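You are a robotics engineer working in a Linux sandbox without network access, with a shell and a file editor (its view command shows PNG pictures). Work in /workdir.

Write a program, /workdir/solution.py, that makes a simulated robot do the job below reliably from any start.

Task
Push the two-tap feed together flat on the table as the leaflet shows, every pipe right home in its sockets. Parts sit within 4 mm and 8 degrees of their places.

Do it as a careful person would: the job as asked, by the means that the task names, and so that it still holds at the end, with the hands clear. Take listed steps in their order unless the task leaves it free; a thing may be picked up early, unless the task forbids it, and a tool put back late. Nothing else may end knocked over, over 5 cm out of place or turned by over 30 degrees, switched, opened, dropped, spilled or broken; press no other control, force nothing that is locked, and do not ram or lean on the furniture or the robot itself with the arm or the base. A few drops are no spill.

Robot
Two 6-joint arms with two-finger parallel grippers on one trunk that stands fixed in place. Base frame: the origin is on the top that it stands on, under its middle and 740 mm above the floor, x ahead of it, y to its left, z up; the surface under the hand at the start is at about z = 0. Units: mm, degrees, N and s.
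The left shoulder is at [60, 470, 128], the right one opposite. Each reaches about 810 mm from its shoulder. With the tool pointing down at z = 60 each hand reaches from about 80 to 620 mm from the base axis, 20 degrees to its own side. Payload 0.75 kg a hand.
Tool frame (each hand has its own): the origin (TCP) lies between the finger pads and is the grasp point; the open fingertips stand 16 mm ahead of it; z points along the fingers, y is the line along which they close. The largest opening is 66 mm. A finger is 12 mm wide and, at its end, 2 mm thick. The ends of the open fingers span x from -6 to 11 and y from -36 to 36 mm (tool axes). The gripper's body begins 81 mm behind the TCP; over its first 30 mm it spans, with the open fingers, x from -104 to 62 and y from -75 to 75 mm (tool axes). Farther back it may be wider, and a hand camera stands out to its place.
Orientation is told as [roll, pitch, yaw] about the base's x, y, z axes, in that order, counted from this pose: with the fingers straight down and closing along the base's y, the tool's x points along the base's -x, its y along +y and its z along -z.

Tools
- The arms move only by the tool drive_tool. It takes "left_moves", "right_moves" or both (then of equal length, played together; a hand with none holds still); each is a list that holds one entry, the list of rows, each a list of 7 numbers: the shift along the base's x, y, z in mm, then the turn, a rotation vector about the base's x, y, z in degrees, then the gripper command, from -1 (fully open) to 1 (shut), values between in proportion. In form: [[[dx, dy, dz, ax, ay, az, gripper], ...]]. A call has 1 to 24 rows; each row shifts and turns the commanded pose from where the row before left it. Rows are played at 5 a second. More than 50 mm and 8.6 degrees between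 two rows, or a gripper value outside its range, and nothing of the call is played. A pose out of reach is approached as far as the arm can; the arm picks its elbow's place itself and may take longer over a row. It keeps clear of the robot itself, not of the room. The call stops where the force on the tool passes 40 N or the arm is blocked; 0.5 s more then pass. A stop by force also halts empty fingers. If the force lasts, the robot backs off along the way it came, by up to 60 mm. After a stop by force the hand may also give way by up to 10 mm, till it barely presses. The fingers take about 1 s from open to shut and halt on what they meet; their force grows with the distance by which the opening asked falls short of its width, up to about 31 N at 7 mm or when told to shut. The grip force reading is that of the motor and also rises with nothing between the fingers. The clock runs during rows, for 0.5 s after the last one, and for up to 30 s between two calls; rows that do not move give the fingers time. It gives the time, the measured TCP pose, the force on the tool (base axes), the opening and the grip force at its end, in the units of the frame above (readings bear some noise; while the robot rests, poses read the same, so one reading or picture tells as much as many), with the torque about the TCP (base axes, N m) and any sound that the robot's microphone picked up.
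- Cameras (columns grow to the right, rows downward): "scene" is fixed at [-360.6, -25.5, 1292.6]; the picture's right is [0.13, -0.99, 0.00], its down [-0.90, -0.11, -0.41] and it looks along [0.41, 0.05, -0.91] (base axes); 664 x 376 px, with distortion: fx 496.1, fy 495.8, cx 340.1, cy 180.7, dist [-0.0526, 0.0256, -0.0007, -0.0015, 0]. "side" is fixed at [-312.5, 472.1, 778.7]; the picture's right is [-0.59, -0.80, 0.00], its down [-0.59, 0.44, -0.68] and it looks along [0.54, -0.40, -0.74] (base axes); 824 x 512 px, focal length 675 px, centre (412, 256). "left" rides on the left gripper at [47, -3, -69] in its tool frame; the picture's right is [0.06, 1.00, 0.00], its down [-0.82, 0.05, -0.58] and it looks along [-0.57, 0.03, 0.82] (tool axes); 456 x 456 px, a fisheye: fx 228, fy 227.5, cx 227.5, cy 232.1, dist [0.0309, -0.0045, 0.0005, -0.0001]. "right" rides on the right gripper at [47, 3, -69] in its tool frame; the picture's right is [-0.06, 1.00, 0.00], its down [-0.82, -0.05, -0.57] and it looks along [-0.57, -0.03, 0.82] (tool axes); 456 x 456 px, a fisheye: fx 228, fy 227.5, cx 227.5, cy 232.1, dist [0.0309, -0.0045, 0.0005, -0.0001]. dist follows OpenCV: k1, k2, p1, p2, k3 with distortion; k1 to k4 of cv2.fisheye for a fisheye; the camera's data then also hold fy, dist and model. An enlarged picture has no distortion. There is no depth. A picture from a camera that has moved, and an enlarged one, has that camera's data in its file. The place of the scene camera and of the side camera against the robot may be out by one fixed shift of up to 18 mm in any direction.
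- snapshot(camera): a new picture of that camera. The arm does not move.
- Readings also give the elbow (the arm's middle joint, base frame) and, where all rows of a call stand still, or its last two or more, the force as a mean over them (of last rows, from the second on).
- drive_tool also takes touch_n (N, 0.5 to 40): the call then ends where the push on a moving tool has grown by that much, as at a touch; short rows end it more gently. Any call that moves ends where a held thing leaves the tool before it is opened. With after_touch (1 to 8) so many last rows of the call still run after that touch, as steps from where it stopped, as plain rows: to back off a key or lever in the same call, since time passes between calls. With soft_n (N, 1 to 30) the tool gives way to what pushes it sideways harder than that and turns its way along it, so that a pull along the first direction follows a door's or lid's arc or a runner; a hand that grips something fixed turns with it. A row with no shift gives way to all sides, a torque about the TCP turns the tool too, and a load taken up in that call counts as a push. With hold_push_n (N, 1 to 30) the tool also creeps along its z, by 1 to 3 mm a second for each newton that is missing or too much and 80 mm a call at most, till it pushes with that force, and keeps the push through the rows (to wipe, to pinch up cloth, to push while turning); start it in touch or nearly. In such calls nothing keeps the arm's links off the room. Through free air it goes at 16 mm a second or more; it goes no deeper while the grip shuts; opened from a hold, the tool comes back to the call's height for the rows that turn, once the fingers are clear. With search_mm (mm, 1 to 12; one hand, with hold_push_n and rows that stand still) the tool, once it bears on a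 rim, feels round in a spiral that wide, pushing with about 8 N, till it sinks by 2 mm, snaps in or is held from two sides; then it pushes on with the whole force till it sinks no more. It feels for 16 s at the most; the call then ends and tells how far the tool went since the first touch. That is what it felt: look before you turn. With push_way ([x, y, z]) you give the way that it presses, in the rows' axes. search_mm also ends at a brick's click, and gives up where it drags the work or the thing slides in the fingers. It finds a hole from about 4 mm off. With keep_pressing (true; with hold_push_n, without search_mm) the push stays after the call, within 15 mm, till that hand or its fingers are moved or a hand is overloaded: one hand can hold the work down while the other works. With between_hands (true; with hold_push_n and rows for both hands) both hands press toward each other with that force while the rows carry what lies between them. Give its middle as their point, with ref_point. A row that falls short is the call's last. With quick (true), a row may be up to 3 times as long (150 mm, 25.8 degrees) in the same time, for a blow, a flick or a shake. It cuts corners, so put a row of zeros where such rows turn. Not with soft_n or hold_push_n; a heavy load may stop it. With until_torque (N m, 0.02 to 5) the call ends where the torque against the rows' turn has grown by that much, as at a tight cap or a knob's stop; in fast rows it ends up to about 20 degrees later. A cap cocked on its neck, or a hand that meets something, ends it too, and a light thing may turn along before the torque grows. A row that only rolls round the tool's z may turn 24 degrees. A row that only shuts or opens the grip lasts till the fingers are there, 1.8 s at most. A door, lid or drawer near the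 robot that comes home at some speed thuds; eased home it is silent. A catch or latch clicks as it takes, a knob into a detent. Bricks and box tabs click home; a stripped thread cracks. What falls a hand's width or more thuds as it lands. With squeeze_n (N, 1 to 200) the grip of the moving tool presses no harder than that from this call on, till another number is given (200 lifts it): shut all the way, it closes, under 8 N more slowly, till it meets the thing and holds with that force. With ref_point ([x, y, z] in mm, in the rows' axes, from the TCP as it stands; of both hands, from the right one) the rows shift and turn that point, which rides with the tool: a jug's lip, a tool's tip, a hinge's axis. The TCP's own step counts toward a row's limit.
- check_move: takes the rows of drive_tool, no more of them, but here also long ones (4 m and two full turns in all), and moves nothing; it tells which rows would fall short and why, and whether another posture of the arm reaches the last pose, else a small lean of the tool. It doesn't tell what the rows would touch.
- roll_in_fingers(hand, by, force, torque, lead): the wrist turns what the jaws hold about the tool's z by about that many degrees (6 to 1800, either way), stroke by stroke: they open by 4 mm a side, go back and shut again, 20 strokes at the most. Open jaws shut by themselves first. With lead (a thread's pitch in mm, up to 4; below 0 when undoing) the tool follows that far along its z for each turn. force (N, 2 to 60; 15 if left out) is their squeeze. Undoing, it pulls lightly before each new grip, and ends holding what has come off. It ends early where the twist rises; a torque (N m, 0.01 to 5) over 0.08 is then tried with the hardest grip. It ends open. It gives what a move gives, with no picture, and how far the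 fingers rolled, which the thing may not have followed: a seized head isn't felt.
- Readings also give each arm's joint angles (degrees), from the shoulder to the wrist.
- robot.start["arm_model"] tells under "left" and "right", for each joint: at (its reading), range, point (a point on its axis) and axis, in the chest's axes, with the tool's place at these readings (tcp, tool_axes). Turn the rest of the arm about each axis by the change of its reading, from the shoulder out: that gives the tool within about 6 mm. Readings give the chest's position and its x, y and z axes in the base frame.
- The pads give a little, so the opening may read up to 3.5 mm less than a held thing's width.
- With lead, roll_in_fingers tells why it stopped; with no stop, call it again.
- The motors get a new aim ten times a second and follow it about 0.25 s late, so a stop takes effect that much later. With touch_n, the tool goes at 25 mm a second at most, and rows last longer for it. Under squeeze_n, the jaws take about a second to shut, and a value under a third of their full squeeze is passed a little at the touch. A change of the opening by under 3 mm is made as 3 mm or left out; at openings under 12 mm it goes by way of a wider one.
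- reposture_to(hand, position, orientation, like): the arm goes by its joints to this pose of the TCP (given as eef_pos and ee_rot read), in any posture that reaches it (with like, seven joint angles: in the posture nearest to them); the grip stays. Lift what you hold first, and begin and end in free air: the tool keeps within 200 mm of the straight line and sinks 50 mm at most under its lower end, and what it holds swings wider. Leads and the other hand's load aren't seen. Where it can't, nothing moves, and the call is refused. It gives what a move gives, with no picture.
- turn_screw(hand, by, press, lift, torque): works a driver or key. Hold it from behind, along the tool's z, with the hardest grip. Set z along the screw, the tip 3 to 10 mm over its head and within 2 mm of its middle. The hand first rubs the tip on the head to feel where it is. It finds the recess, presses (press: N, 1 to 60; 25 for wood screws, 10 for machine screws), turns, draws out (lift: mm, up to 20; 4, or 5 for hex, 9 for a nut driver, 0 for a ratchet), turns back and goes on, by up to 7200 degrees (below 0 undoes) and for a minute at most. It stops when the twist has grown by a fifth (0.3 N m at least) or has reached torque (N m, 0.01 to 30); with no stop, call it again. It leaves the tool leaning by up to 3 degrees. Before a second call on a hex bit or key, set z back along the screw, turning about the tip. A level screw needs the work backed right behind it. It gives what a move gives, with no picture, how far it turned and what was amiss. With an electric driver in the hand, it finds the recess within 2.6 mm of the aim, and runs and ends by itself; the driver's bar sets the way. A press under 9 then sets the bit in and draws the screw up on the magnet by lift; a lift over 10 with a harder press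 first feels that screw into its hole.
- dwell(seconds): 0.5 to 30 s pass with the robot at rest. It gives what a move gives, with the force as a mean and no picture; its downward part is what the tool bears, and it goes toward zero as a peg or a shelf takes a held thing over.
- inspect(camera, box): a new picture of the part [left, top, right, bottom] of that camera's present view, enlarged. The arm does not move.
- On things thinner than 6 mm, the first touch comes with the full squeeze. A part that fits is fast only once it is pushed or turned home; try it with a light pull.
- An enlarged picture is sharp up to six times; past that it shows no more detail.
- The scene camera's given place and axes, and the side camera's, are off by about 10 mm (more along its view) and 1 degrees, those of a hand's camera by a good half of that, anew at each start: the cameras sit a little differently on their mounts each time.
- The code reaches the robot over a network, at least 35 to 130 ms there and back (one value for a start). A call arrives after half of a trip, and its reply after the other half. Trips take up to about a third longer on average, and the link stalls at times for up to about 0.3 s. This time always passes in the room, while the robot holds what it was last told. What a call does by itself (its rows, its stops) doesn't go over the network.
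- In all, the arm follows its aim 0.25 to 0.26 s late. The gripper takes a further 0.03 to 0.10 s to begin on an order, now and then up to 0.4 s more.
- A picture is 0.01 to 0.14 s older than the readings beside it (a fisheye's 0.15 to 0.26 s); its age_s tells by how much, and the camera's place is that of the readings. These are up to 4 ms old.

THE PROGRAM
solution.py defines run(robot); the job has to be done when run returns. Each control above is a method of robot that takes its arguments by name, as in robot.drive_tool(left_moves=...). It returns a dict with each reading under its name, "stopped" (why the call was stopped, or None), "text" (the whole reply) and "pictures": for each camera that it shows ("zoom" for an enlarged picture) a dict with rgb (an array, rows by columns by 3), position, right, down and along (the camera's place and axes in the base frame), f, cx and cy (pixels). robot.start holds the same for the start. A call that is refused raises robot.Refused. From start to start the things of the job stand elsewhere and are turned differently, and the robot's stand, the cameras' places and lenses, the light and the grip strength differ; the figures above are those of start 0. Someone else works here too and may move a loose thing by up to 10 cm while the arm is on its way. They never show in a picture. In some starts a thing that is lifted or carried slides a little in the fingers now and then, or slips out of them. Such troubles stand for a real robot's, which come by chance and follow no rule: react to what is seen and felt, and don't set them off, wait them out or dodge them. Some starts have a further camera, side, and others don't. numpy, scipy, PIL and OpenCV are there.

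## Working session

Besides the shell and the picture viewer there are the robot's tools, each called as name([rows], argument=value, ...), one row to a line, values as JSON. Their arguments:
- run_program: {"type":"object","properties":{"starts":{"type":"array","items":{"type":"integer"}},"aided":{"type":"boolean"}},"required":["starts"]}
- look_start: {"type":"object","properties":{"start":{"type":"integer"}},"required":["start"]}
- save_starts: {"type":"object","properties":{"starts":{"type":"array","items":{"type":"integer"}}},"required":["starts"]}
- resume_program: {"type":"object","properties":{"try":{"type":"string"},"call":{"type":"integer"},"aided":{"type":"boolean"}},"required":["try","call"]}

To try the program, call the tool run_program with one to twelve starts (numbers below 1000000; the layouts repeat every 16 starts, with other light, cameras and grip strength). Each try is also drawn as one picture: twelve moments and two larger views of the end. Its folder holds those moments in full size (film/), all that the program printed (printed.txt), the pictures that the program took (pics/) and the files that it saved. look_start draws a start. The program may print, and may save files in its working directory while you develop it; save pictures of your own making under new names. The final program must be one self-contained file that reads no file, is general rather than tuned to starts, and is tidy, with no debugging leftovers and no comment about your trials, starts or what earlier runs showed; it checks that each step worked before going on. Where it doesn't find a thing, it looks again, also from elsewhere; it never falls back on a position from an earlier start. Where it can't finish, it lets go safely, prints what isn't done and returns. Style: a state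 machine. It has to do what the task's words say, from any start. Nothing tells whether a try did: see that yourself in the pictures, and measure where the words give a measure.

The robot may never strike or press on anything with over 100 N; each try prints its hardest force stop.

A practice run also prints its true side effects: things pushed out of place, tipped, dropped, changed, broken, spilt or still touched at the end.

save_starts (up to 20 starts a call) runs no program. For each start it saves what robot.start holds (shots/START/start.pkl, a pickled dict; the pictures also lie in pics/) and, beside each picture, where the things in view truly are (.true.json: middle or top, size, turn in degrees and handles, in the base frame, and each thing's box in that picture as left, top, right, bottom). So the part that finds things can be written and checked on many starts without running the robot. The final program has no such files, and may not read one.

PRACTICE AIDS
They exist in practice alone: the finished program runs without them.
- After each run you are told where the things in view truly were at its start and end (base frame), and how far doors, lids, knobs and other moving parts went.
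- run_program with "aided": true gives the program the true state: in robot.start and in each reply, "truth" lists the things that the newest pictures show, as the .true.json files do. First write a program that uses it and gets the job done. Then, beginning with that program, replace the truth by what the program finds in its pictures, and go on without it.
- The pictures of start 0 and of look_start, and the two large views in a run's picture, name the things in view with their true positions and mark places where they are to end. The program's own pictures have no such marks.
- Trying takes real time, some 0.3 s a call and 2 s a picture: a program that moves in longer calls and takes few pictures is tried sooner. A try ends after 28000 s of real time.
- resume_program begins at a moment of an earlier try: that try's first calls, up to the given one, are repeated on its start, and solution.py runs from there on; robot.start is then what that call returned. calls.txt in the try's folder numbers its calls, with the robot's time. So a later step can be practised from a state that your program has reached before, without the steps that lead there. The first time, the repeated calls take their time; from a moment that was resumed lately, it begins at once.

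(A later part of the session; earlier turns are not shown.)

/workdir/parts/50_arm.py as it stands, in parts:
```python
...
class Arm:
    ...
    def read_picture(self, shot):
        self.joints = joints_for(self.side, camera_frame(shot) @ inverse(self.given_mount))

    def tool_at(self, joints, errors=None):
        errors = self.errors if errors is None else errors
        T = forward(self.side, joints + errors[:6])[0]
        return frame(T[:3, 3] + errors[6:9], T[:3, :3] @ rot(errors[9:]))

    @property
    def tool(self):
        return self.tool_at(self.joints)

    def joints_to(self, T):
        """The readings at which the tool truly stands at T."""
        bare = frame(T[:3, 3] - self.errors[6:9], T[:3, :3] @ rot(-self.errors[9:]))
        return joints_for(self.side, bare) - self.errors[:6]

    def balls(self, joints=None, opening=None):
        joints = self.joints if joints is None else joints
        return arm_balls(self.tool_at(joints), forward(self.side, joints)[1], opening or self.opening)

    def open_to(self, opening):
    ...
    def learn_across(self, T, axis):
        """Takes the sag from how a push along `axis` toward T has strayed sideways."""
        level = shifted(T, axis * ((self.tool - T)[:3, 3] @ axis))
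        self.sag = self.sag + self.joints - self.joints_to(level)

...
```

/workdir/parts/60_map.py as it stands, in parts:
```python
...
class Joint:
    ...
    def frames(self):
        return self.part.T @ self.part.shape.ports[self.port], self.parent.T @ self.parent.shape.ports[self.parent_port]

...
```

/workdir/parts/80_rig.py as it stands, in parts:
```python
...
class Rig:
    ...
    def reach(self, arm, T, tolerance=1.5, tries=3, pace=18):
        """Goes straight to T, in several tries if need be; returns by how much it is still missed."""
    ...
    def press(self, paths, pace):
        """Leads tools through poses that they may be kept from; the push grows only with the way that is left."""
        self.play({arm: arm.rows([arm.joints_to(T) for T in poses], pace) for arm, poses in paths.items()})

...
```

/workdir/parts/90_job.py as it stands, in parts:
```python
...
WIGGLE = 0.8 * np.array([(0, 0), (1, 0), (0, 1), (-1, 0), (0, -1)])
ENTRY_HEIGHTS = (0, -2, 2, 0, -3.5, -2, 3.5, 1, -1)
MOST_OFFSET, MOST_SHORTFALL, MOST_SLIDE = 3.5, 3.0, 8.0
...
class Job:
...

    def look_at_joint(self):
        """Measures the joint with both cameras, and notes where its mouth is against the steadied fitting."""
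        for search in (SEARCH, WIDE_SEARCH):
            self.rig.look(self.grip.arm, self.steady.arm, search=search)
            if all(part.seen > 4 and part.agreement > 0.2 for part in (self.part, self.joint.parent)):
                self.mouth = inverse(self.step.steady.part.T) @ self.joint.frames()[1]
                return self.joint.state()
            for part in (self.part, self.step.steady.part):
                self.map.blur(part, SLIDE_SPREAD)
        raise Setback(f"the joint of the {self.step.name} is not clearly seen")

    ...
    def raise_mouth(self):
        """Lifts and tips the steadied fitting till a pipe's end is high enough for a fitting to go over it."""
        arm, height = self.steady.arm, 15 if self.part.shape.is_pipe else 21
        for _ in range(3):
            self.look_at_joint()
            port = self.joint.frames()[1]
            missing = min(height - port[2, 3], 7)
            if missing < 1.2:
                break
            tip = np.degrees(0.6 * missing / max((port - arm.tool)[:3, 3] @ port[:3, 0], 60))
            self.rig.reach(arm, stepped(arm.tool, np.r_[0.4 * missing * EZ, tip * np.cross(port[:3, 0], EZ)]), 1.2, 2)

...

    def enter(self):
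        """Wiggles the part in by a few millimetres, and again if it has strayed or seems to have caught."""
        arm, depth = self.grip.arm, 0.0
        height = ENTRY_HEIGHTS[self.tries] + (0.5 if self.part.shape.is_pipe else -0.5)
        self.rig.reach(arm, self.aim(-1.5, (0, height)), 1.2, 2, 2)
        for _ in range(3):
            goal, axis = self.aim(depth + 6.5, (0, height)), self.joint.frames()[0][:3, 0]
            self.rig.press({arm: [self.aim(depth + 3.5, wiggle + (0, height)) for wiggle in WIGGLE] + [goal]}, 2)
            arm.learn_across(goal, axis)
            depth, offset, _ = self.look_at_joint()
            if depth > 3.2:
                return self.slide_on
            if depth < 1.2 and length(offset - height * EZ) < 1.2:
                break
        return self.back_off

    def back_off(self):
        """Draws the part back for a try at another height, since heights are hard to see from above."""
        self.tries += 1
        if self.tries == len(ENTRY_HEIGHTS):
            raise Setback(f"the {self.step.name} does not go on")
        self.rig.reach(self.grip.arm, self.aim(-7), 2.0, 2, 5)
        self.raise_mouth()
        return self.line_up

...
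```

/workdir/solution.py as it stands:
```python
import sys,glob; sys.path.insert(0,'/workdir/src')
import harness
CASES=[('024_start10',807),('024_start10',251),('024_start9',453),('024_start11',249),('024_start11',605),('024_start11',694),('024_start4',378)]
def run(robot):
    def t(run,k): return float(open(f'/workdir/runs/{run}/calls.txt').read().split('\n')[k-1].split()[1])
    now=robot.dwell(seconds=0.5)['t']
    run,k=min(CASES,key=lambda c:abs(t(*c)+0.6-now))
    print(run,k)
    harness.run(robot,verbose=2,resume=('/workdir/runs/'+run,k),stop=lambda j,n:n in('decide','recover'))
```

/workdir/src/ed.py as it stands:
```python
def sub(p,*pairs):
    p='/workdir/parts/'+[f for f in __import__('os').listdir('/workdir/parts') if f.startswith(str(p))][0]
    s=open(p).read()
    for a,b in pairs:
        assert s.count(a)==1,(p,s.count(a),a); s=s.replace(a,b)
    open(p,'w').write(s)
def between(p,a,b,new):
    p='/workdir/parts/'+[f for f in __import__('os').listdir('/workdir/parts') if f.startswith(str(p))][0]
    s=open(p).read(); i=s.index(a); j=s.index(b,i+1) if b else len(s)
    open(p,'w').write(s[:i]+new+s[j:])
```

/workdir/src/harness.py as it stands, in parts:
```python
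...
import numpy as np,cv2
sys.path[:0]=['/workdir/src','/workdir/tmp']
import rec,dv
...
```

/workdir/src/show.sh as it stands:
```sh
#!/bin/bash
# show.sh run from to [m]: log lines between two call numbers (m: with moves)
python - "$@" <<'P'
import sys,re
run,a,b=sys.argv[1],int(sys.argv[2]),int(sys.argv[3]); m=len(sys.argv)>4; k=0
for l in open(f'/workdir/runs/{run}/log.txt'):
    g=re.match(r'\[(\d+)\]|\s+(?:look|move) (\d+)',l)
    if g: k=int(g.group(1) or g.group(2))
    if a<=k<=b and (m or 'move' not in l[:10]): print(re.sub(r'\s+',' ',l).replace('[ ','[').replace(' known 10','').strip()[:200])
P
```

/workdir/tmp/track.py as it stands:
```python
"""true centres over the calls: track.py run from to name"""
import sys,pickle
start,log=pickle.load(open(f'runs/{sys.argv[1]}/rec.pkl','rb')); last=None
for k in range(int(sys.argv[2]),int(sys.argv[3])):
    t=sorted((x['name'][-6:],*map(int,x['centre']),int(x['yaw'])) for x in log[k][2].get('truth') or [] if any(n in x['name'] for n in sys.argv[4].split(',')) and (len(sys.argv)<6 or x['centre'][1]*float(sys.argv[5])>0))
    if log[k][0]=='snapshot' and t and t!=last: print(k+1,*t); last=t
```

resume_program(try="024_start11", call=249, aided=true)

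```text
start 11: the program ran to its end; ended at 598 s after 137 calls; force stops 0; side effects: none; picture: runs/026_start11/film.png
truly, at the start (base frame, mm): feed tee middle [258.0, -97.0, 16.0], turned -165.0 degrees; long pipe middle [304.0, 65.0, 13.0], turned -70.0 degrees; feed elbow middle [118.0, 185.0, 16.0], turned 72.0 degrees; short pipe middle [335.0, -179.0, 13.0], turned -73.0 degrees; brass-ended socket middle [217.0, -184.0, 16.0], turned -106.0 degrees; long pipe middle [227.0, 133.0, 13.0], turned -87.0 degrees; feed elbow middle [151.0, 54.0, 16.0], turned -168.0 degrees; short pipe middle [241.0, -361.0, 13.0], turned -77.0 degrees; brass-ended socket middle [85.0, -228.0, 16.0], turned -98.0 degrees; short pipe middle [4.0, -121.0, 13.0], turned 178.0 degrees; two-tap feed leaflet middle [514.0, -25.0, 133.0], turned -84.0 degrees; duct tape middle [538.0, -550.0, 24.0], turned -90.0 degrees
truly, at the end (base frame, mm): feed tee middle [163.0, -33.0, 16.0], turned -90.0 degrees; long pipe middle [147.0, -102.0, 15.0], turned 0.0 degrees; feed elbow middle [132.0, 88.0, 16.0], turned -180.0 degrees; short pipe middle [335.0, -179.0, 13.0], turned -73.0 degrees; brass-ended socket middle [221.0, -199.0, 16.0], turned -47.0 degrees; long pipe middle [147.0, 36.0, 16.0], turned -180.0 degrees; feed elbow middle [231.0, 222.0, 16.0], turned 13.0 degrees; short pipe middle [241.0, -361.0, 13.0], turned -77.0 degrees; brass-ended socket middle [85.0, -228.0, 16.0], turned -98.0 degrees; short pipe middle [4.0, -121.0, 13.0], turned 178.0 degrees; folding rule middle [538.0, 420.0, 17.0], turned -78.0 degrees; duct tape middle [538.0, -550.0, 24.0], turned -90.0 degrees; two-tap feed leaflet middle [514.0, -25.0, 133.0], turned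 -84.0 degrees
024_start11 249
Not done: the right elbow is not fitted; the left short pipe is not fitted; the right short pipe is not fitted; the left socket is not fitted; the right socket is not fitted; the branch pipe is not fitted
END 229s calls 383 setbacks 0 nudges 0 known 10 tee [148.1 -33.9] -90.0  rlp 0.8(0.8,0.0,-0.1) le 0.5(-0.5,-0.8,0.2)
TRUE tee-frame max 388.3 best-fit max 353.4 z (16.0, 13.0) | lp(-1.0,-0.5) lp(1.0,-0.5) el(-0.5,0.0) el(-375.5,99.0) sp(224.0,-90.5) sp(10.0,240.5) sp(328.0,39.1) so(302.0,162.0) so(59.0,26.0)
```

resume_program(try="024_start9", call=453, aided=true)

```text
start 9: the program ran to its end; ended at 856 s after 66 calls; force stops 0; side effects: none; picture: runs/027_start9/film.png
truly, at the start (base frame, mm): feed tee middle [346.0, 1.0, 16.0], turned -58.0 degrees; long pipe middle [277.0, 143.0, 13.0], turned -74.0 degrees; feed elbow middle [28.0, 268.0, 16.0], turned 7.0 degrees; short pipe middle [154.0, -254.0, 13.0], turned -98.0 degrees; brass-ended socket middle [3.0, -122.0, 16.0], turned -55.0 degrees; long pipe middle [266.0, 222.0, 13.0], turned -76.0 degrees; feed elbow middle [218.0, 7.0, 16.0], turned -154.0 degrees; short pipe middle [338.0, -209.0, 13.0], turned -71.0 degrees; brass-ended socket middle [63.0, -317.0, 16.0], turned -94.0 degrees; short pipe middle [122.0, -151.0, 13.0], turned -167.0 degrees; two-tap feed leaflet middle [530.0, -1.0, 133.0], turned -90.0 degrees; folding rule middle [538.0, 420.0, 17.0], turned -78.0 degrees
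truly, at the end (base frame, mm): feed tee middle [178.0, 3.0, 16.0], turned -90.0 degrees; long pipe middle [162.0, -66.0, 16.0], turned 179.0 degrees; feed elbow middle [149.0, 124.0, 16.0], turned 178.0 degrees; short pipe middle [107.0, -134.0, 16.0], turned 89.0 degrees; brass-ended socket middle [201.0, -179.0, 16.0], turned -54.0 degrees; long pipe middle [164.0, 71.0, 16.0], turned 179.0 degrees; feed elbow middle [145.0, -119.0, 16.0], turned 88.0 degrees; short pipe middle [112.0, 141.0, 16.0], turned -91.0 degrees; brass-ended socket middle [63.0, -317.0, 16.0], turned -94.0 degrees; short pipe middle [40.0, -239.0, 13.0], turned 132.0 degrees; folding rule middle [538.0, 420.0, 17.0], turned -78.0 degrees; duct tape middle [538.0, -550.0, 24.0], turned -90.0 degrees
024_start9 453
Not done: the left socket is not fitted; the right socket is not fitted; the branch pipe is not fitted
END 134s calls 516 setbacks 0 nudges 0 known 10 tee [162.8   2. ] -90.3  le 1.2(-1.2,0.8,-0.4) re 2.3(2.3,-1.1,-1.0) lsp -0.1(-1.4,0.9,-0.2) rsp 1.2(1.3,-2.3,-1.2)
TRUE tee-frame max 342.4 best-fit max 276.6 z (16.0, 13.0) | lp(0.0,1.5) lp(1.0,-0.5) el(-0.5,2.0) el(1.5,-2.0) sp(-2.0,2.5) sp(1.0,-2.5) sp(242.0,-176.9) so(318.0,127.0) so(184.0,-11.0)
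```

```bash
cd /workdir; src/show.sh 025_start10 800 840 | cut -c1-130; echo; src/show.sh 026_start11 249 383 | cut -c1-130 | grep -v "^\[.*LINE_UP"; echo;  src/show.sh 027_start9 449 516 | cut -c1-130
```

```text
[807] ENTER branch pipe short pipe right (0s)
look 811 r+l seen 52/0.71 depth 1.3 off [0. 0.5 1.6] turn [-0. -0.2 -0.3] z 15.6 par 153/0.79
look 814 r+l seen 57/0.78 depth 2.1 off [0. 0.1 1.5] turn [-0. -0.2 -0.6] z 15.8 par 151/0.77
look 817 r+l seen 47/0.68 depth 5.8 off [0. 0.1 2.1] turn [0. -0.3 0.5] z 15.4 par 156/0.80
[817] SLIDE_ON branch pipe short pipe right (37s)
[820] PUSH branch pipe short pipe right (57s)
look 824 r+l seen 40/0.77 depth 21.8 off [0. 0.3 1.1] turn [-0. 0.3 -0.1] z 15.6 par 164/0.78
look 828 r+l seen 35/0.80 depth 25.6 off [0. 0.3 1.1] turn [-0. 0.3 -0.2] z 15.8 par 152/0.78
look 832 r+l seen 34/0.77 depth 26.6 off [0. 0.2 0.9] turn [-0. 0.1 -0.3] z 15.6 par 156/0.80
[832] RELEASE branch pipe short pipe right (93s)
look 837 l+r seen 79/0.79 err [-0. -0.8 -0.1]
[837] DECIDE branch pipe short pipe right (102s) tee [198.9 -13.8] -89.2 le 3.4(-3.4,-2.7,1.3) re 8.4(8.4,-3.6,-1.9) ls 1.0(-2.3,-
[837] FINISH branch pipe short pipe right (102s) tee [198.9 -13.8] -89.2 le 3.4(-3.4,-2.7,1.3) re 8.4(8.4,-3.6,-1.9) ls 1.0(-2.3,-
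[837] RECOVER branch pipe short pipe right (102s)
Not done: the feed has not been measured
END 106s calls 839 setbacks 3 nudges 0 tee [198.9 -13.8] -89.2 le 3.4(-3.4,-2.7,1.3) re 8.4(8.4,-3.6,-1.9) ls 1.0(-2.3,-3.7,0.8) r
TRUE tee-frame max 8.2 best-fit max 6.3 z (16.0, 16.0) | lp(-2.3,-1.3) lp(5.7,0.2) el(-3.1,-2.8) el(8.0,-1.2) sp(-2.3,-4.1) sp(6.8

[249] ENTER left elbow elbow left (0s)
look 253 l+r seen 17/0.55 depth 1.1 off [-3.2 0. -1.5] turn [1. 0. -0.3] z 19.3 par 61/0.84
look 256 l+r seen 15/0.62 depth 1.8 off [-3.4 -0. -0.6] turn [0.2 -0. 0.3] z 18.4 par 63/0.85
look 259 l+r seen 14/0.61 depth 1.7 off [-2.5 0. -1.1] turn [0.5 -0. 0.3] z 17.9 par 66/0.90
[259] BACK_OFF left elbow elbow left (25s)
look 263 l+r seen 21/0.68 depth -9.3 off [1. -0. 1.7] turn [0.5 0. -0. ] z 17.8 par 82/0.90
look 266 l+r seen 19/0.61 depth -10.7 off [0.1 0. -0.7] turn [0.1 -0. 0.1] z 20.4 par 82/0.90
look 268 l+r seen 20/0.65 depth -10.6 off [0.1 0. -0.7] turn [0.1 -0. 0.1] z 20.4 par 82/0.90
look 272 l+r seen 17/0.55 depth -2.4 off [-2. -0. 0.5] turn [0. 0. -0.] z 20.6 par 76/0.84
[272] ENTER left elbow elbow left (43s)
look 276 l+r seen 11/0.55 depth 0.9 off [-2.2 0.1 -3.6] turn [1.9 0. 0.1] z 18.6 par 62/0.84
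look 279 l+r seen 15/0.65 depth 1.2 off [-2.1 0. -1.8] turn [0. -0. 0.2] z 18.7 par 65/0.86
look 282 l+r seen 14/0.64 depth 1.4 off [-1.7 0. -2.5] turn [0.4 -0. 0.7] z 18.0 par 66/0.88
[282] BACK_OFF left elbow elbow left (67s)
look 286 l+r seen 19/0.61 depth -7.4 off [2. -0. 0.8] turn [0.4 -0. -0.7] z 17.5 par 78/0.85
look 290 l+r seen 21/0.68 depth -8.8 off [2.1 -0. -0.4] turn [0.5 0. -0.8] z 18.6 par 77/0.83
look 294 l+r seen 22/0.71 depth -10.2 off [2.4 -0. -2.2] turn [0.8 -0. -0.7] z 20.1 par 74/0.80
look 296 l+r seen 23/0.74 depth -10.2 off [2.5 0. -2.8] turn [0.7 0. -0.7] z 20.6 par 75/0.81
look 300 l+r seen 22/0.71 depth -3.2 off [-1.3 0. -1.1] turn [0.2 -0. 0.1] z 21.1 par 73/0.78
[300] ENTER left elbow elbow left (91s)
look 304 l+r seen 16/0.52 depth 0.8 off [-1.4 0. -0.4] turn [1.6 0. -0.4] z 18.9 par 66/0.87
look 307 l+r seen 18/0.58 depth 1.0 off [-1.4 -0. 1.1] turn [0.5 -0. 0.4] z 17.7 par 65/0.84
look 310 l+r seen 17/0.55 depth 1.0 off [-1.4 0. 2.1] turn [0.2 -0. 0.2] z 17.6 par 62/0.81
[310] BACK_OFF left elbow elbow left (113s)
look 314 l+r seen 22/0.71 depth -8.6 off [2.1 -0. 1. ] turn [0.4 -0. -0.3] z 17.3 par 76/0.81
look 318 l+r seen 26/0.84 depth -8.9 off [2.6 -0. -0.7] turn [0.6 -0. -0.6] z 19.1 par 78/0.82
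look 322 l+r seen 25/0.81 depth -10.0 off [2.9 -0. -1.8] turn [0.3 -0. -1.3] z 20.2 par 82/0.84
look 324 l+r seen 25/0.81 depth -10.9 off [0.4 -0. -2.3] turn [0.2 -0. -0.6] z 20.4 par 85/0.89
look 328 l+r seen 22/0.71 depth -3.3 off [-1.8 -0. -0.1] turn [0.4 0. -0. ] z 20.6 par 79/0.83
[328] ENTER left elbow elbow left (138s)
look 333 l+r seen 15/0.65 depth 0.3 off [-1.3 0. -2.1] turn [1.6 0. -0.4] z 18.6 par 67/0.86
look 336 l+r seen 19/0.61 depth 0.6 off [-1.6 -0. -0.5] turn [0.5 0. 1.2] z 17.6 par 65/0.83
look 339 l+r seen 23/0.74 depth 1.1 off [-1.3 0. 0.6] turn [-0.6 0. 0.3] z 17.7 par 67/0.85
[339] BACK_OFF left elbow elbow left (163s)
look 343 l+r seen 23/0.74 depth -7.9 off [1.6 0. 1.9] turn [0.3 0. 0. ] z 17.5 par 81/0.84
look 347 l+r seen 21/0.68 depth -9.1 off [2.3 0. 0.4] turn [0.2 -0. -0.1] z 19.3 par 77/0.80
look 351 l+r seen 26/0.84 depth -10.0 off [4. -0. -1.2] turn [0. -0. -0.6] z 21.4 par 88/0.90
look 353 l+r seen 26/0.84 depth -10.1 off [3.1 -0. -1.2] turn [0. -0. -0.3] z 21.5 par 80/0.82
look 357 l+r seen 26/0.84 depth -2.8 off [-1.7 -0. -0.6] turn [0.4 0. -0.2] z 21.9 par 80/0.83
[357] ENTER left elbow elbow left (187s)
look 361 l+r seen 15/0.75 depth 4.6 off [-0.7 -0. -4.8] turn [0.4 0. 0.5] z 22.0 par 64/0.85
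[361] SLIDE_ON left elbow elbow left (197s)
[364] PUSH left elbow elbow left (206s)
look 368 l+r seen 13/0.54 depth 30.4 off [-0.6 -0. -1.8] turn [-0.4 -0. -0.5] z 20.5 par 45/0.83
look 372 l+r seen 17/0.71 depth 31.3 off [-0.8 -0. -1.7] turn [-0. -0. -0.6] z 18.4 par 49/0.88
look 376 l+r seen 12/0.46 depth 32.3 off [-0.6 -0. -1.1] turn [0.2 -0. -0.3] z 15.9 par 47/0.84
[376] RELEASE left elbow elbow left (222s)
look 381 l+r seen 103/0.64 err [-0.1 -0.9 -0. ]
[381] DECIDE left elbow elbow left (227s) tee [148.1 -33.9] -90.0 rlp 0.8(0.8,0.0,-0.1) le 0.5(-0.5,-0.8,0.2)
[381] FINISH left elbow elbow left (227s) tee [148.1 -33.9] -90.0 rlp 0.8(0.8,0.0,-0.1) le 0.5(-0.5,-0.8,0.2)
[381] RECOVER left elbow elbow left (227s)
Not done: the right elbow is not fitted; the left short pipe is not fitted; the right short pipe is not fitted; the left socket is
END 229s calls 383 setbacks 0 nudges 0 tee [148.1 -33.9] -90.0 rlp 0.8(0.8,0.0,-0.1) le 0.5(-0.5,-0.8,0.2)
TRUE tee-frame max 388.3 best-fit max 353.4 z (16.0, 13.0) | lp(-1.0,-0.5) lp(1.0,-0.5) el(-0.5,0.0) el(-375.5,99.0) sp(224.0,-90.

[453] ENTER right short pipe short pipe right (0s)
look 457 r+l seen 58/0.70 depth 1.1 off [0. 0.4 1.2] turn [-0. -0.1 0.3] z 16.7 par 80/0.63
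[457] BACK_OFF right short pipe short pipe right (13s)
look 461 r+l seen 68/0.69 depth -7.5 off [0. 1.4 0.8] turn [-0. -0.5 0.1] z 16.5 par 93/0.70
[461] LINE_UP right short pipe short pipe right (20s)
look 463 r+l seen 69/0.70 depth -7.5 off [0. 1.4 0.8] turn [-0. -0.5 0.1] z 16.5 par 93/0.70
look 467 r+l seen 80/0.78 depth -3.7 off [0.1 1.8 0. ] turn [-0. -0.2 0. ] z 16.4 par 95/0.74
[467] ENTER right short pipe short pipe right (29s)
look 472 r+l seen 72/0.82 depth 0.4 off [-0. -0.5 -1.4] turn [-0. -0.2 0.3] z 16.3 par 92/0.72
[472] BACK_OFF right short pipe short pipe right (44s)
look 476 r+l seen 77/0.79 depth -5.0 off [0.1 2. 1.2] turn [-0. -0.2 0.1] z 16.4 par 88/0.68
[476] LINE_UP right short pipe short pipe right (52s)
look 478 r+l seen 77/0.79 depth -4.9 off [0.1 2.1 1.5] turn [-0. -0.1 0.1] z 16.3 par 88/0.68
look 481 r+l seen 81/0.79 depth -3.4 off [0. 0.9 -0.1] turn [-0. -0.1 0.1] z 16.4 par 84/0.66
[481] ENTER right short pipe short pipe right (59s)
look 486 r+l seen 78/0.89 depth 0.5 off [0. 0.2 1.5] turn [0. 0.2 0. ] z 16.4 par 86/0.68
[486] BACK_OFF right short pipe short pipe right (74s)
look 490 r+l seen 79/0.77 depth -3.7 off [0.1 1.9 0.8] turn [-0. -0.3 0.3] z 16.3 par 88/0.68
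[490] LINE_UP right short pipe short pipe right (82s)
look 492 r+l seen 77/0.75 depth -3.6 off [0.1 2. 0.9] turn [-0. -0.3 0.3] z 16.3 par 91/0.71
look 495 r+l seen 75/0.74 depth -3.9 off [0. 1.4 0.6] turn [-0. -0.2 0.1] z 16.3 par 90/0.70
[495] ENTER right short pipe short pipe right (89s)
look 500 r+l seen 67/0.84 depth 4.6 off [-0. -0.3 0.8] turn [-0. -0.3 -0.1] z 16.3 par 85/0.66
[500] SLIDE_ON right short pipe short pipe right (101s)
[503] PUSH right short pipe short pipe right (113s)
look 507 r+l seen 34/0.85 depth 28.5 off [-0. -0.1 0.4] turn [-0. -0.1 -0.3] z 17.3 par 73/0.63
[507] RELEASE right short pipe short pipe right (120s)
look 512 l+r seen 62/0.62 err [-0.2 -1. -0.1]
[512] DECIDE right short pipe short pipe right (126s) tee [162.8 2. ] -90.3 le 1.2(-1.2,0.8,-0.4) re 2.3(2.3,-1.1,-1.0) lsp -0.1(-
[512] FINISH right short pipe short pipe right (126s) tee [162.8 2. ] -90.3 le 1.2(-1.2,0.8,-0.4) re 2.3(2.3,-1.1,-1.0) lsp -0.1(-
[512] RECOVER right short pipe short pipe right (126s)
Not done: the left socket is not fitted; the right socket is not fitted; the branch pipe is not fitted
END 134s calls 516 setbacks 0 nudges 0 tee [162.8 2. ] -90.3 le 1.2(-1.2,0.8,-0.4) re 2.3(2.3,-1.1,-1.0) lsp -0.1(-1.4,0.9,-0.2) r
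TRUE tee-frame max 342.4 best-fit max 276.6 z (16.0, 13.0) | lp(0.0,1.5) lp(1.0,-0.5) el(-0.5,2.0) el(1.5,-2.0) sp(-2.0,2.5) sp(1.
```

```bash
cd /workdir; cat > tmp/e11.py <<'E'
import sys; sys.path.insert(0,'/workdir/src')
from ed import *
between(90,'    def enter(self):','    def back_off(self):','''    def enter(self):
        """Wiggles the part in by a few millimetres, allowing each time for how it has strayed."""
        arm, depth, aside = self.grip.arm, 0.0, np.array([0, self.entry_height])
        self.rig.reach(arm, self.aim(-1.5, aside), 1.2, 2, 2)
        for _ in range(3):
            goal, axis = self.aim(depth + 6.5, aside), self.joint.frames()[0][:3, 0]
            self.rig.press({arm: [self.aim(depth + 3.5, aside + wiggle) for wiggle in WIGGLE] + [goal]}, 2)
            arm.learn_across(goal, axis)
            depth = self.look_at_joint()[0]
            if depth > 3.2:
                return self.slide_on
        return self.back_off

''')
sub(90,('ENTRY_HEIGHTS = (0, -2, 2, 0, -3.5, -2, 3.5, 1, -1)','ENTRY_HEIGHTS = (0.5, -1.5, 2.5, -3, 0.5, -1.5, 4, -3, 1.5)'),
 ('''    def look_at_joint(self):''','''    @property
    def entry_height(self):
        """How far above the joint's axis the present try aims. A long pipe's end looks higher than it is."""
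        return ENTRY_HEIGHTS[self.tries] - 2 * (self.joint.parent.shape is LONG_PIPE)

    def look_at_joint(self):'''),
 ('15 if self.part.shape.is_pipe else 21','15 if self.part.shape.is_pipe else max(21, 19 - self.entry_height)'))
E
python tmp/e11.py; OMP_NUM_THREADS=1 timeout 500 python tmp/mock.py q 0 0 5 2>&1 | tail -5
```

```text
0 X0 150 carries 5 j2max 55 6s ['The feed is together.']
5 X0 210 carries 8 j2max 57 5s ['The feed is together.']
```

resume_program(try="024_start11", call=249, aided=true)

```text
start 11: the program ran to its end; ended at 501 s after 52 calls; force stops 0; side effects: none; picture: runs/028_start11/film.png
truly, at the start (base frame, mm): feed tee middle [258.0, -97.0, 16.0], turned -165.0 degrees; long pipe middle [304.0, 65.0, 13.0], turned -70.0 degrees; feed elbow middle [118.0, 185.0, 16.0], turned 72.0 degrees; short pipe middle [335.0, -179.0, 13.0], turned -73.0 degrees; brass-ended socket middle [217.0, -184.0, 16.0], turned -106.0 degrees; long pipe middle [227.0, 133.0, 13.0], turned -87.0 degrees; feed elbow middle [151.0, 54.0, 16.0], turned -168.0 degrees; short pipe middle [241.0, -361.0, 13.0], turned -77.0 degrees; brass-ended socket middle [85.0, -228.0, 16.0], turned -98.0 degrees; short pipe middle [4.0, -121.0, 13.0], turned 178.0 degrees; two-tap feed leaflet middle [514.0, -25.0, 133.0], turned -84.0 degrees; duct tape middle [538.0, -550.0, 24.0], turned -90.0 degrees
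truly, at the end (base frame, mm): feed tee middle [162.0, -18.0, 16.0], turned -90.0 degrees; long pipe middle [147.0, -87.0, 15.0], turned 0.0 degrees; feed elbow middle [132.0, 102.0, 16.0], turned 180.0 degrees; short pipe middle [335.0, -179.0, 13.0], turned -73.0 degrees; brass-ended socket middle [221.0, -199.0, 16.0], turned -47.0 degrees; long pipe middle [147.0, 50.0, 16.0], turned 180.0 degrees; feed elbow middle [231.0, 222.0, 16.0], turned 13.0 degrees; short pipe middle [241.0, -361.0, 13.0], turned -77.0 degrees; brass-ended socket middle [85.0, -228.0, 16.0], turned -98.0 degrees; short pipe middle [4.0, -121.0, 13.0], turned 178.0 degrees; folding rule middle [538.0, 420.0, 17.0], turned -78.0 degrees; duct tape middle [538.0, -550.0, 24.0], turned -90.0 degrees; two-tap feed leaflet middle [514.0, -25.0, 133.0], turned -84.0 degrees
024_start11 249
Not done: the right elbow is not fitted; the left short pipe is not fitted; the right short pipe is not fitted; the left socket is not fitted; the right socket is not fitted; the branch pipe is not fitted
END 83s calls 298 setbacks 0 nudges 0 known 10 tee [148.  -19.9] -90.0  rlp 0.1(0.1,-0.2,-0.1) le 0.4(-0.4,0.0,-0.3)
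TRUE tee-frame max 356.5 best-fit max 317.3 z (16.0, 13.0) | lp(0.0,0.5) lp(1.0,0.5) el(-119.5,100.0) el(-240.5,1.0) sp(239.0,-89.5) sp(25.0,241.5) sp(343.0,40.1) so(317.0,163.0) so(74.0,27.0)
```

resume_program(try="024_start11", call=694, aided=true)

```text
start 11: the program ran to its end; ended at 1201 s after 22 calls; force stops 0; side effects: none; picture: runs/029_start11/film.png
truly, at the start (base frame, mm): feed tee middle [258.0, -97.0, 16.0], turned -165.0 degrees; long pipe middle [304.0, 65.0, 13.0], turned -70.0 degrees; feed elbow middle [118.0, 185.0, 16.0], turned 72.0 degrees; short pipe middle [335.0, -179.0, 13.0], turned -73.0 degrees; brass-ended socket middle [217.0, -184.0, 16.0], turned -106.0 degrees; long pipe middle [227.0, 133.0, 13.0], turned -87.0 degrees; feed elbow middle [151.0, 54.0, 16.0], turned -168.0 degrees; short pipe middle [241.0, -361.0, 13.0], turned -77.0 degrees; brass-ended socket middle [85.0, -228.0, 16.0], turned -98.0 degrees; short pipe middle [4.0, -121.0, 13.0], turned 178.0 degrees; two-tap feed leaflet middle [514.0, -25.0, 133.0], turned -84.0 degrees; duct tape middle [538.0, -550.0, 24.0], turned -90.0 degrees
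truly, at the end (base frame, mm): feed tee middle [166.0, -20.0, 16.0], turned -90.0 degrees; long pipe middle [151.0, -89.0, 16.0], turned 1.0 degrees; feed elbow middle [135.0, 103.0, 16.0], turned 179.0 degrees; short pipe middle [335.0, -179.0, 13.0], turned -73.0 degrees; brass-ended socket middle [239.0, -198.0, 16.0], turned -16.0 degrees; long pipe middle [150.0, 48.0, 16.0], turned 179.0 degrees; feed elbow middle [137.0, -142.0, 16.0], turned 92.0 degrees; short pipe middle [99.0, -159.0, 16.0], turned 92.0 degrees; brass-ended socket middle [80.0, -257.0, 16.0], turned -98.0 degrees; short pipe middle [69.0, 116.0, 13.0], turned 108.0 degrees; folding rule middle [538.0, 420.0, 17.0], turned -78.0 degrees; duct tape middle [538.0, -550.0, 24.0], turned -90.0 degrees; two-tap feed leaflet middle [514.0, -25.0, 133.0], turned -84.0 degrees
024_start11 694
Not done: the left socket is not fitted; the right socket is not fitted; the branch pipe is not fitted
END 45s calls 713 setbacks 1 nudges 0 known 10 tee [150.6 -21.1] -89.5  le 2.8(-2.8,0.1,0.5) re 1.4(1.4,1.4,1.0) lsp 4.5(-1.6,-4.4,1.3) rsp 0.4(2.4,1.0,1.1)
TRUE tee-frame max 360.5 best-fit max 295.1 z (16.0, 13.0) | lp(0.0,-0.5) lp(1.0,0.5) el(-2.5,0.0) el(1.5,2.0) sp(0.0,-28.5) sp(3.0,1.5) sp(159.0,130.1) so(314.0,177.0) so(101.0,18.0)
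```

resume_program(try="024_start10", call=251, aided=true)

```text
start 10: the program ran to its end; ended at 470 s after 29 calls; force stops 0; side effects: none; picture: runs/030_start10/film.png
truly, at the start (base frame, mm): feed tee middle [328.0, 19.0, 16.0], turned -178.0 degrees; long pipe middle [298.0, 251.0, 13.0], turned -113.0 degrees; feed elbow middle [238.0, 151.0, 16.0], turned -45.0 degrees; short pipe middle [265.0, -148.0, 13.0], turned -77.0 degrees; brass-ended socket middle [121.0, -33.0, 16.0], turned -110.0 degrees; long pipe middle [167.0, 341.0, 13.0], turned -90.0 degrees; feed elbow middle [62.0, 140.0, 16.0], turned 16.0 degrees; short pipe middle [175.0, -137.0, 13.0], turned -89.0 degrees; brass-ended socket middle [167.0, -224.0, 16.0], turned -80.0 degrees; short pipe middle [50.0, -170.0, 13.0], turned -179.0 degrees; two-tap feed leaflet middle [515.0, 164.0, 133.0], turned -84.0 degrees; folding rule middle [538.0, 520.0, 17.0], turned -78.0 degrees
truly, at the end (base frame, mm): feed tee middle [183.0, -13.0, 16.0], turned -90.0 degrees; long pipe middle [168.0, -81.0, 15.0], turned -180.0 degrees; feed elbow middle [259.0, 160.0, 16.0], turned -44.0 degrees; short pipe middle [265.0, -148.0, 13.0], turned -77.0 degrees; brass-ended socket middle [276.0, -77.0, 17.0], turned -82.0 degrees; long pipe middle [167.0, 55.0, 16.0], turned 1.0 degrees; feed elbow middle [151.0, 108.0, 16.0], turned -179.0 degrees; short pipe middle [260.0, -239.0, 13.0], turned -59.0 degrees; brass-ended socket middle [167.0, -224.0, 16.0], turned -80.0 degrees; short pipe middle [50.0, -170.0, 13.0], turned -179.0 degrees; two-tap feed leaflet middle [515.0, 164.0, 133.0], turned -84.0 degrees; duct tape middle [538.0, -450.0, 24.0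], turned -90.0 degrees; folding rule middle [538.0, 520.0, 17.0], turned -78.0 degrees
024_start10 251
Not done: the right elbow is not fitted; the left short pipe is not fitted; the right short pipe is not fitted; the left socket is not fitted; the right socket is not fitted; the branch pipe is not fitted
END 41s calls 277 setbacks 0 nudges 0 known 10 tee [169.2 -13.2] -90.1  rlp 0.5(0.5,-0.2,-0.3) le 0.4(-0.4,-0.5,0.2)
TRUE tee-frame max 310.0 best-fit max 260.5 z (17.0, 13.0) | lp(0.0,-0.5) lp(0.0,0.5) el(-52.5,107.0) el(-241.5,-1.0) sp(271.0,150.5) sp(21.0,-64.5) sp(226.0,38.1) so(200.0,197.0) so(75.0,88.0)
```

```bash
cd /workdir; python tmp/track.py 024_start11 590 1200 "short pipe,socket" 1 | cut -c1-150 | head -50; grep "^\[" runs/024_start11/log.txt | awk -F'[][]' '$2>=590' | cut -c1-170 | head -50
```

```text
591 ('t pipe', 26, 116, 84, 75)
598 ('t pipe', 26, 115, 84, 77)
601 ('t pipe', 42, 116, 15, 24)
604 ('t pipe', 52, 114, 16, 10)
608 ('t pipe', 60, 116, 20, -51)
609 ('t pipe', 60, 116, 20, -50)
613 ('t pipe', 62, 115, 19, -178)
614 ('t pipe', 62, 115, 19, -176)
618 ('t pipe', 61, 116, 16, 34)
619 ('t pipe', 61, 116, 16, 33)
623 ('t pipe', 63, 116, 23, 26)
628 ('t pipe', 64, 117, 18, -10)
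632 ('t pipe', 53, 115, 20, -4)
633 ('t pipe', 53, 115, 20, -5)
634 ('t pipe', 53, 114, 20, -5)
635 ('t pipe', 53, 114, 20, -6)
638 ('t pipe', 50, 114, 20, -14)
642 ('t pipe', 59, 117, 21, -4)
647 ('t pipe', 60, 113, 21, -20)
652 ('t pipe', 66, 117, 19, 13)
658 ('t pipe', 90, 117, 20, 22)
663 ('t pipe', 88, 117, 16, -5)
687 ('t pipe', 88, 117, 16, -3)
690 ('t pipe', 88, 117, 16, 0)
693 ('t pipe', 88, 117, 16, 1)
697 ('t pipe', 88, 117, 16, 2)
785 ('socket', 204, 124, 78, 15) ('t pipe', 88, 117, 16, 2)
790 ('socket', 198, 141, 16, 13) ('t pipe', 88, 117, 16, 2)
803 ('socket', -7, 117, 67, 91) ('t pipe', 88, 117, 16, 2)
805 ('socket', -7, 116, 67, 91) ('t pipe', 88, 117, 16, 2)
811 ('socket', -7, 116, 68, 91) ('t pipe', 88, 117, 16, 13)
812 ('socket', -7, 116, 68, 91) ('t pipe', 88, 117, 16, 12)
815 ('socket', -7, 116, 68, 91) ('t pipe', 87, 117, 20, 142)
816 ('socket', -7, 116, 68, 91) ('t pipe', 87, 117, 20, 140)
818 ('socket', 14, 115, 22, 91) ('t pipe', 87, 117, 20, 108)
819 ('socket', 14, 114, 22, 91) ('t pipe', 87, 117, 20, 108)
822 ('socket', 24, 115, 21, 92) ('t pipe', 87, 117, 21, 99)
827 ('socket', 32, 115, 20, 91) ('t pipe', 90, 117, 21, 96)
832 ('socket', 33, 114, 23, 91) ('t pipe', 88, 117, 22, 133)
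838 ('socket', 53, 113, 22, 92) ('t pipe', 89, 115, 22, 145)
839 ('socket', 53, 113, 22, 92) ('t pipe', 89, 115, 22, 144)
843 ('socket', 53, 113, 16, 92) ('t pipe', 89, 115, 16, -45)
864 ('socket', 53, 113, 16, 92) ('t pipe', 89, 115, 16, -43)
868 ('socket', 53, 113, 16, 92) ('t pipe', 89, 115, 16, -45)
872 ('socket', 53, 113, 16, 92) ('t pipe', 89, 115, 16, 47)
875 ('socket', 53, 113, 16, 92) ('t pipe', 89, 115, 16, 51)
876 ('socket', 53, 113, 16, 92) ('t pipe', 89, 115, 16, 52)
878 ('socket', 53, 113, 16, 92) ('t pipe', 89, 115, 16, 54)
888 ('socket', 53, 113, 16, 92) ('t pipe', 89, 115, 16, 35)
934 ('socket', 53, 113, 16, 92) ('t pipe', 89, 115, 16, 36)
[600] LINE_UP left short pipe short pipe left  (952s) 
[605] ENTER left short pipe short pipe left  (958s) 
[633] LINE_UP left short pipe short pipe left  (1043s) 
[639] ENTER left short pipe short pipe left  (1052s) 
[653] SLIDE_ON left short pipe short pipe left  (1092s) 
[655] PUSH left short pipe short pipe left  (1100s) 
[659] RELEASE left short pipe short pipe left  (1106s) 
[664] DECIDE left short pipe short pipe left  (1111s) tee [147.2 -20.6] -89.0  le 2.0(-2.0,-1.8,0.8) re 0.7(0.7,0.4,0.3) lsp 1.0(-1.2,-2.8,0.9)
[664] FETCH right short pipe short pipe right  (1111s) 
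[679] HOLD right short pipe short pipe right  (1131s) 
[689] LINE_UP right short pipe short pipe right  (1146s) 
[694] ENTER right short pipe short pipe right  (1152s) 
[720] LINE_UP right short pipe short pipe right  (1227s) 
[726] ENTER right short pipe short pipe right  (1236s) 
[752] LINE_UP right short pipe short pipe right  (1307s) 
[758] ENTER right short pipe short pipe right  (1317s) 
[762] SLIDE_ON right short pipe short pipe right  (1330s) 
[764] PUSH right short pipe short pipe right  (1338s) 
[768] RELEASE right short pipe short pipe right  (1344s) 
[773] DECIDE right short pipe short pipe right  (1349s) tee [148.4 -19.8] -88.0  le 1.4(-1.4,-1.1,0.6) re 1.7(1.7,0.0,0.4) lsp 0.2(-0.7,-1.3,0.7) rsp 0.4(1.7,-0.4,-0.1)
[773] RELAY left socket socket   (1349s) 
[773] CARRY left socket socket right  (1351s) 
[790] DECIDE left socket socket right  (1374s) tee [148.7 -19.9] -88.0  le 1.8(-1.8,-0.5,0.3) re 1.5(1.5,-0.2,0.0) lsp 0.9(-1.9,-1.4,-0.0) rsp 0.6(1.5,-0.8,0.0)
[790] FETCH left socket socket left  (1374s) 
[803] HOLD left socket socket left  (1394s) 
[817] LINE_UP left socket socket left  (1419s) 
[823] ENTER left socket socket left  (1431s) 
[833] SLIDE_ON left socket socket left  (1473s) 
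[835] PUSH left socket socket left  (1483s) 
[839] RELEASE left socket socket left  (1491s) 
[844] DECIDE left socket socket left  (1498s) tee [148.3 -22.3] -87.8  le 2.9(-2.9,-0.2,0.1) re 0.4(0.4,-0.0,-0.2) rsp 0.4(0.2,-0.5,-0.1) ls -0.3(-2.8,0.1,-0.1)
[844] FETCH right socket socket right  (1498s) 
[857] HOLD right socket socket right  (1519s) 
[874] LINE_UP right socket socket right  (1555s) 
[879] ENTER right socket socket right  (1563s) 
[883] SLIDE_ON right socket socket right  (1579s) 
[885] PUSH right socket socket right  (1590s) 
[889] RELEASE right socket socket right  (1597s) 
[894] DECIDE right socket socket right  (1604s) tee [147.3 -22.8] -87.5  le 3.0(-3.0,1.3,-0.4) re 2.4(2.4,1.9,1.2) ls -0.5(-3.4,1.8,-0.5) rs -0.2(4.5,2.1,1.2)
[894] RELAY branch pipe short pipe   (1604s) 
[894] CARRY branch pipe short pipe right  (1604s) 
[912] DECIDE branch pipe short pipe right  (1626s) tee [147.4 -22.7] -87.6  le 3.4(-3.4,1.6,-0.5) re 2.3(2.3,1.9,1.1) ls -0.1(-3.9,1.7,-0.4) rs -0.1(4.1,2.0,1.2)
[912] FETCH branch pipe short pipe left  (1626s) 
[923] HOLD branch pipe short pipe left  (1638s) 
[933] LINE_UP branch pipe short pipe left  (1653s) 
[942] ENTER branch pipe short pipe left  (1668s) 
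[970] LINE_UP branch pipe short pipe left  (1784s) 
[975] ENTER branch pipe short pipe left  (1793s) 
[980] SLIDE_ON branch pipe short pipe left  (1814s) 
[982] PUSH branch pipe short pipe left  (1832s) Traceback (most recent call last):
  File "/workdir/tmp/track.py", line 5, in <module>
    t=sorted((x['name'][-6:],*map(int,x['centre']),int(x['yaw'])) for x in log[k][2].get('truth') or [] if any(n in x['name'] for n in sys.argv[4].split(',')) and (len(sys.argv)<6 or x['centre'][1]*float(sys.argv[5])>0))
                                                                           ~~~^^^
IndexError: list index out of range
```

```bash
cd /workdir; src/show.sh 029_start11 694 715 | cut -c1-170;python tmp/track.py 029_start11 694 713 "short pipe" 1
```

```text
[694] ENTER right short pipe short pipe right (0s)
look 698 r+l seen 45/0.68 depth 6.5 off [0. -0.2 -0.2] turn [-0. 0.1 0. ] z 16.9 par 80/0.62
[698] SLIDE_ON right short pipe short pipe right (13s)
[700] PUSH right short pipe short pipe right (21s)
look 704 r+l seen 36/0.86 depth 28.6 off [0. -0.4 -0.4] turn [-0. 0. 0.] z 17.5 par 87/0.67
[704] RELEASE right short pipe short pipe right (30s)
look 709 l+r seen 68/0.69 err [0.7 -0.9 -0.1]
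[709] DECIDE right short pipe short pipe right (37s) tee [150.6 -21.1] -89.5 le 2.8(-2.8,0.1,0.5) re 1.4(1.4,1.4,1.0) lsp 4.5(-1.6,-4.4,1.3) rsp 0.4(2.4,1.0,1.1)
[709] FINISH right short pipe short pipe right (37s) tee [150.6 -21.1] -89.5 le 2.8(-2.8,0.1,0.5) re 1.4(1.4,1.4,1.0) lsp 4.5(-1.6,-4.4,1.3) rsp 0.4(2.4,1.0,1.1)
[709] RECOVER right short pipe short pipe right (37s)
Not done: the left socket is not fitted; the right socket is not fitted; the branch pipe is not fitted
END 45s calls 713 setbacks 1 nudges 0 tee [150.6 -21.1] -89.5 le 2.8(-2.8,0.1,0.5) re 1.4(1.4,1.4,1.0) lsp 4.5(-1.6,-4.4,1.3) rsp 0.4(2.4,1.0,1.1)
TRUE tee-frame max 360.5 best-fit max 295.1 z (16.0, 13.0) | lp(0.0,-0.5) lp(1.0,0.5) el(-2.5,0.0) el(1.5,2.0) sp(0.0,-28.5) sp(3.0,1.5) sp(159.0,130.1) so(314.0,177.0) s
697 ('t pipe', 69, 116, 13, 108)
```

```bash
cd /workdir; cp tmp/stub_solution.py solution.py; cat solution.py
```

```text
import sys; sys.path.insert(0,'/workdir/src')
import harness
def run(robot): harness.run(robot,verbose=2)
```

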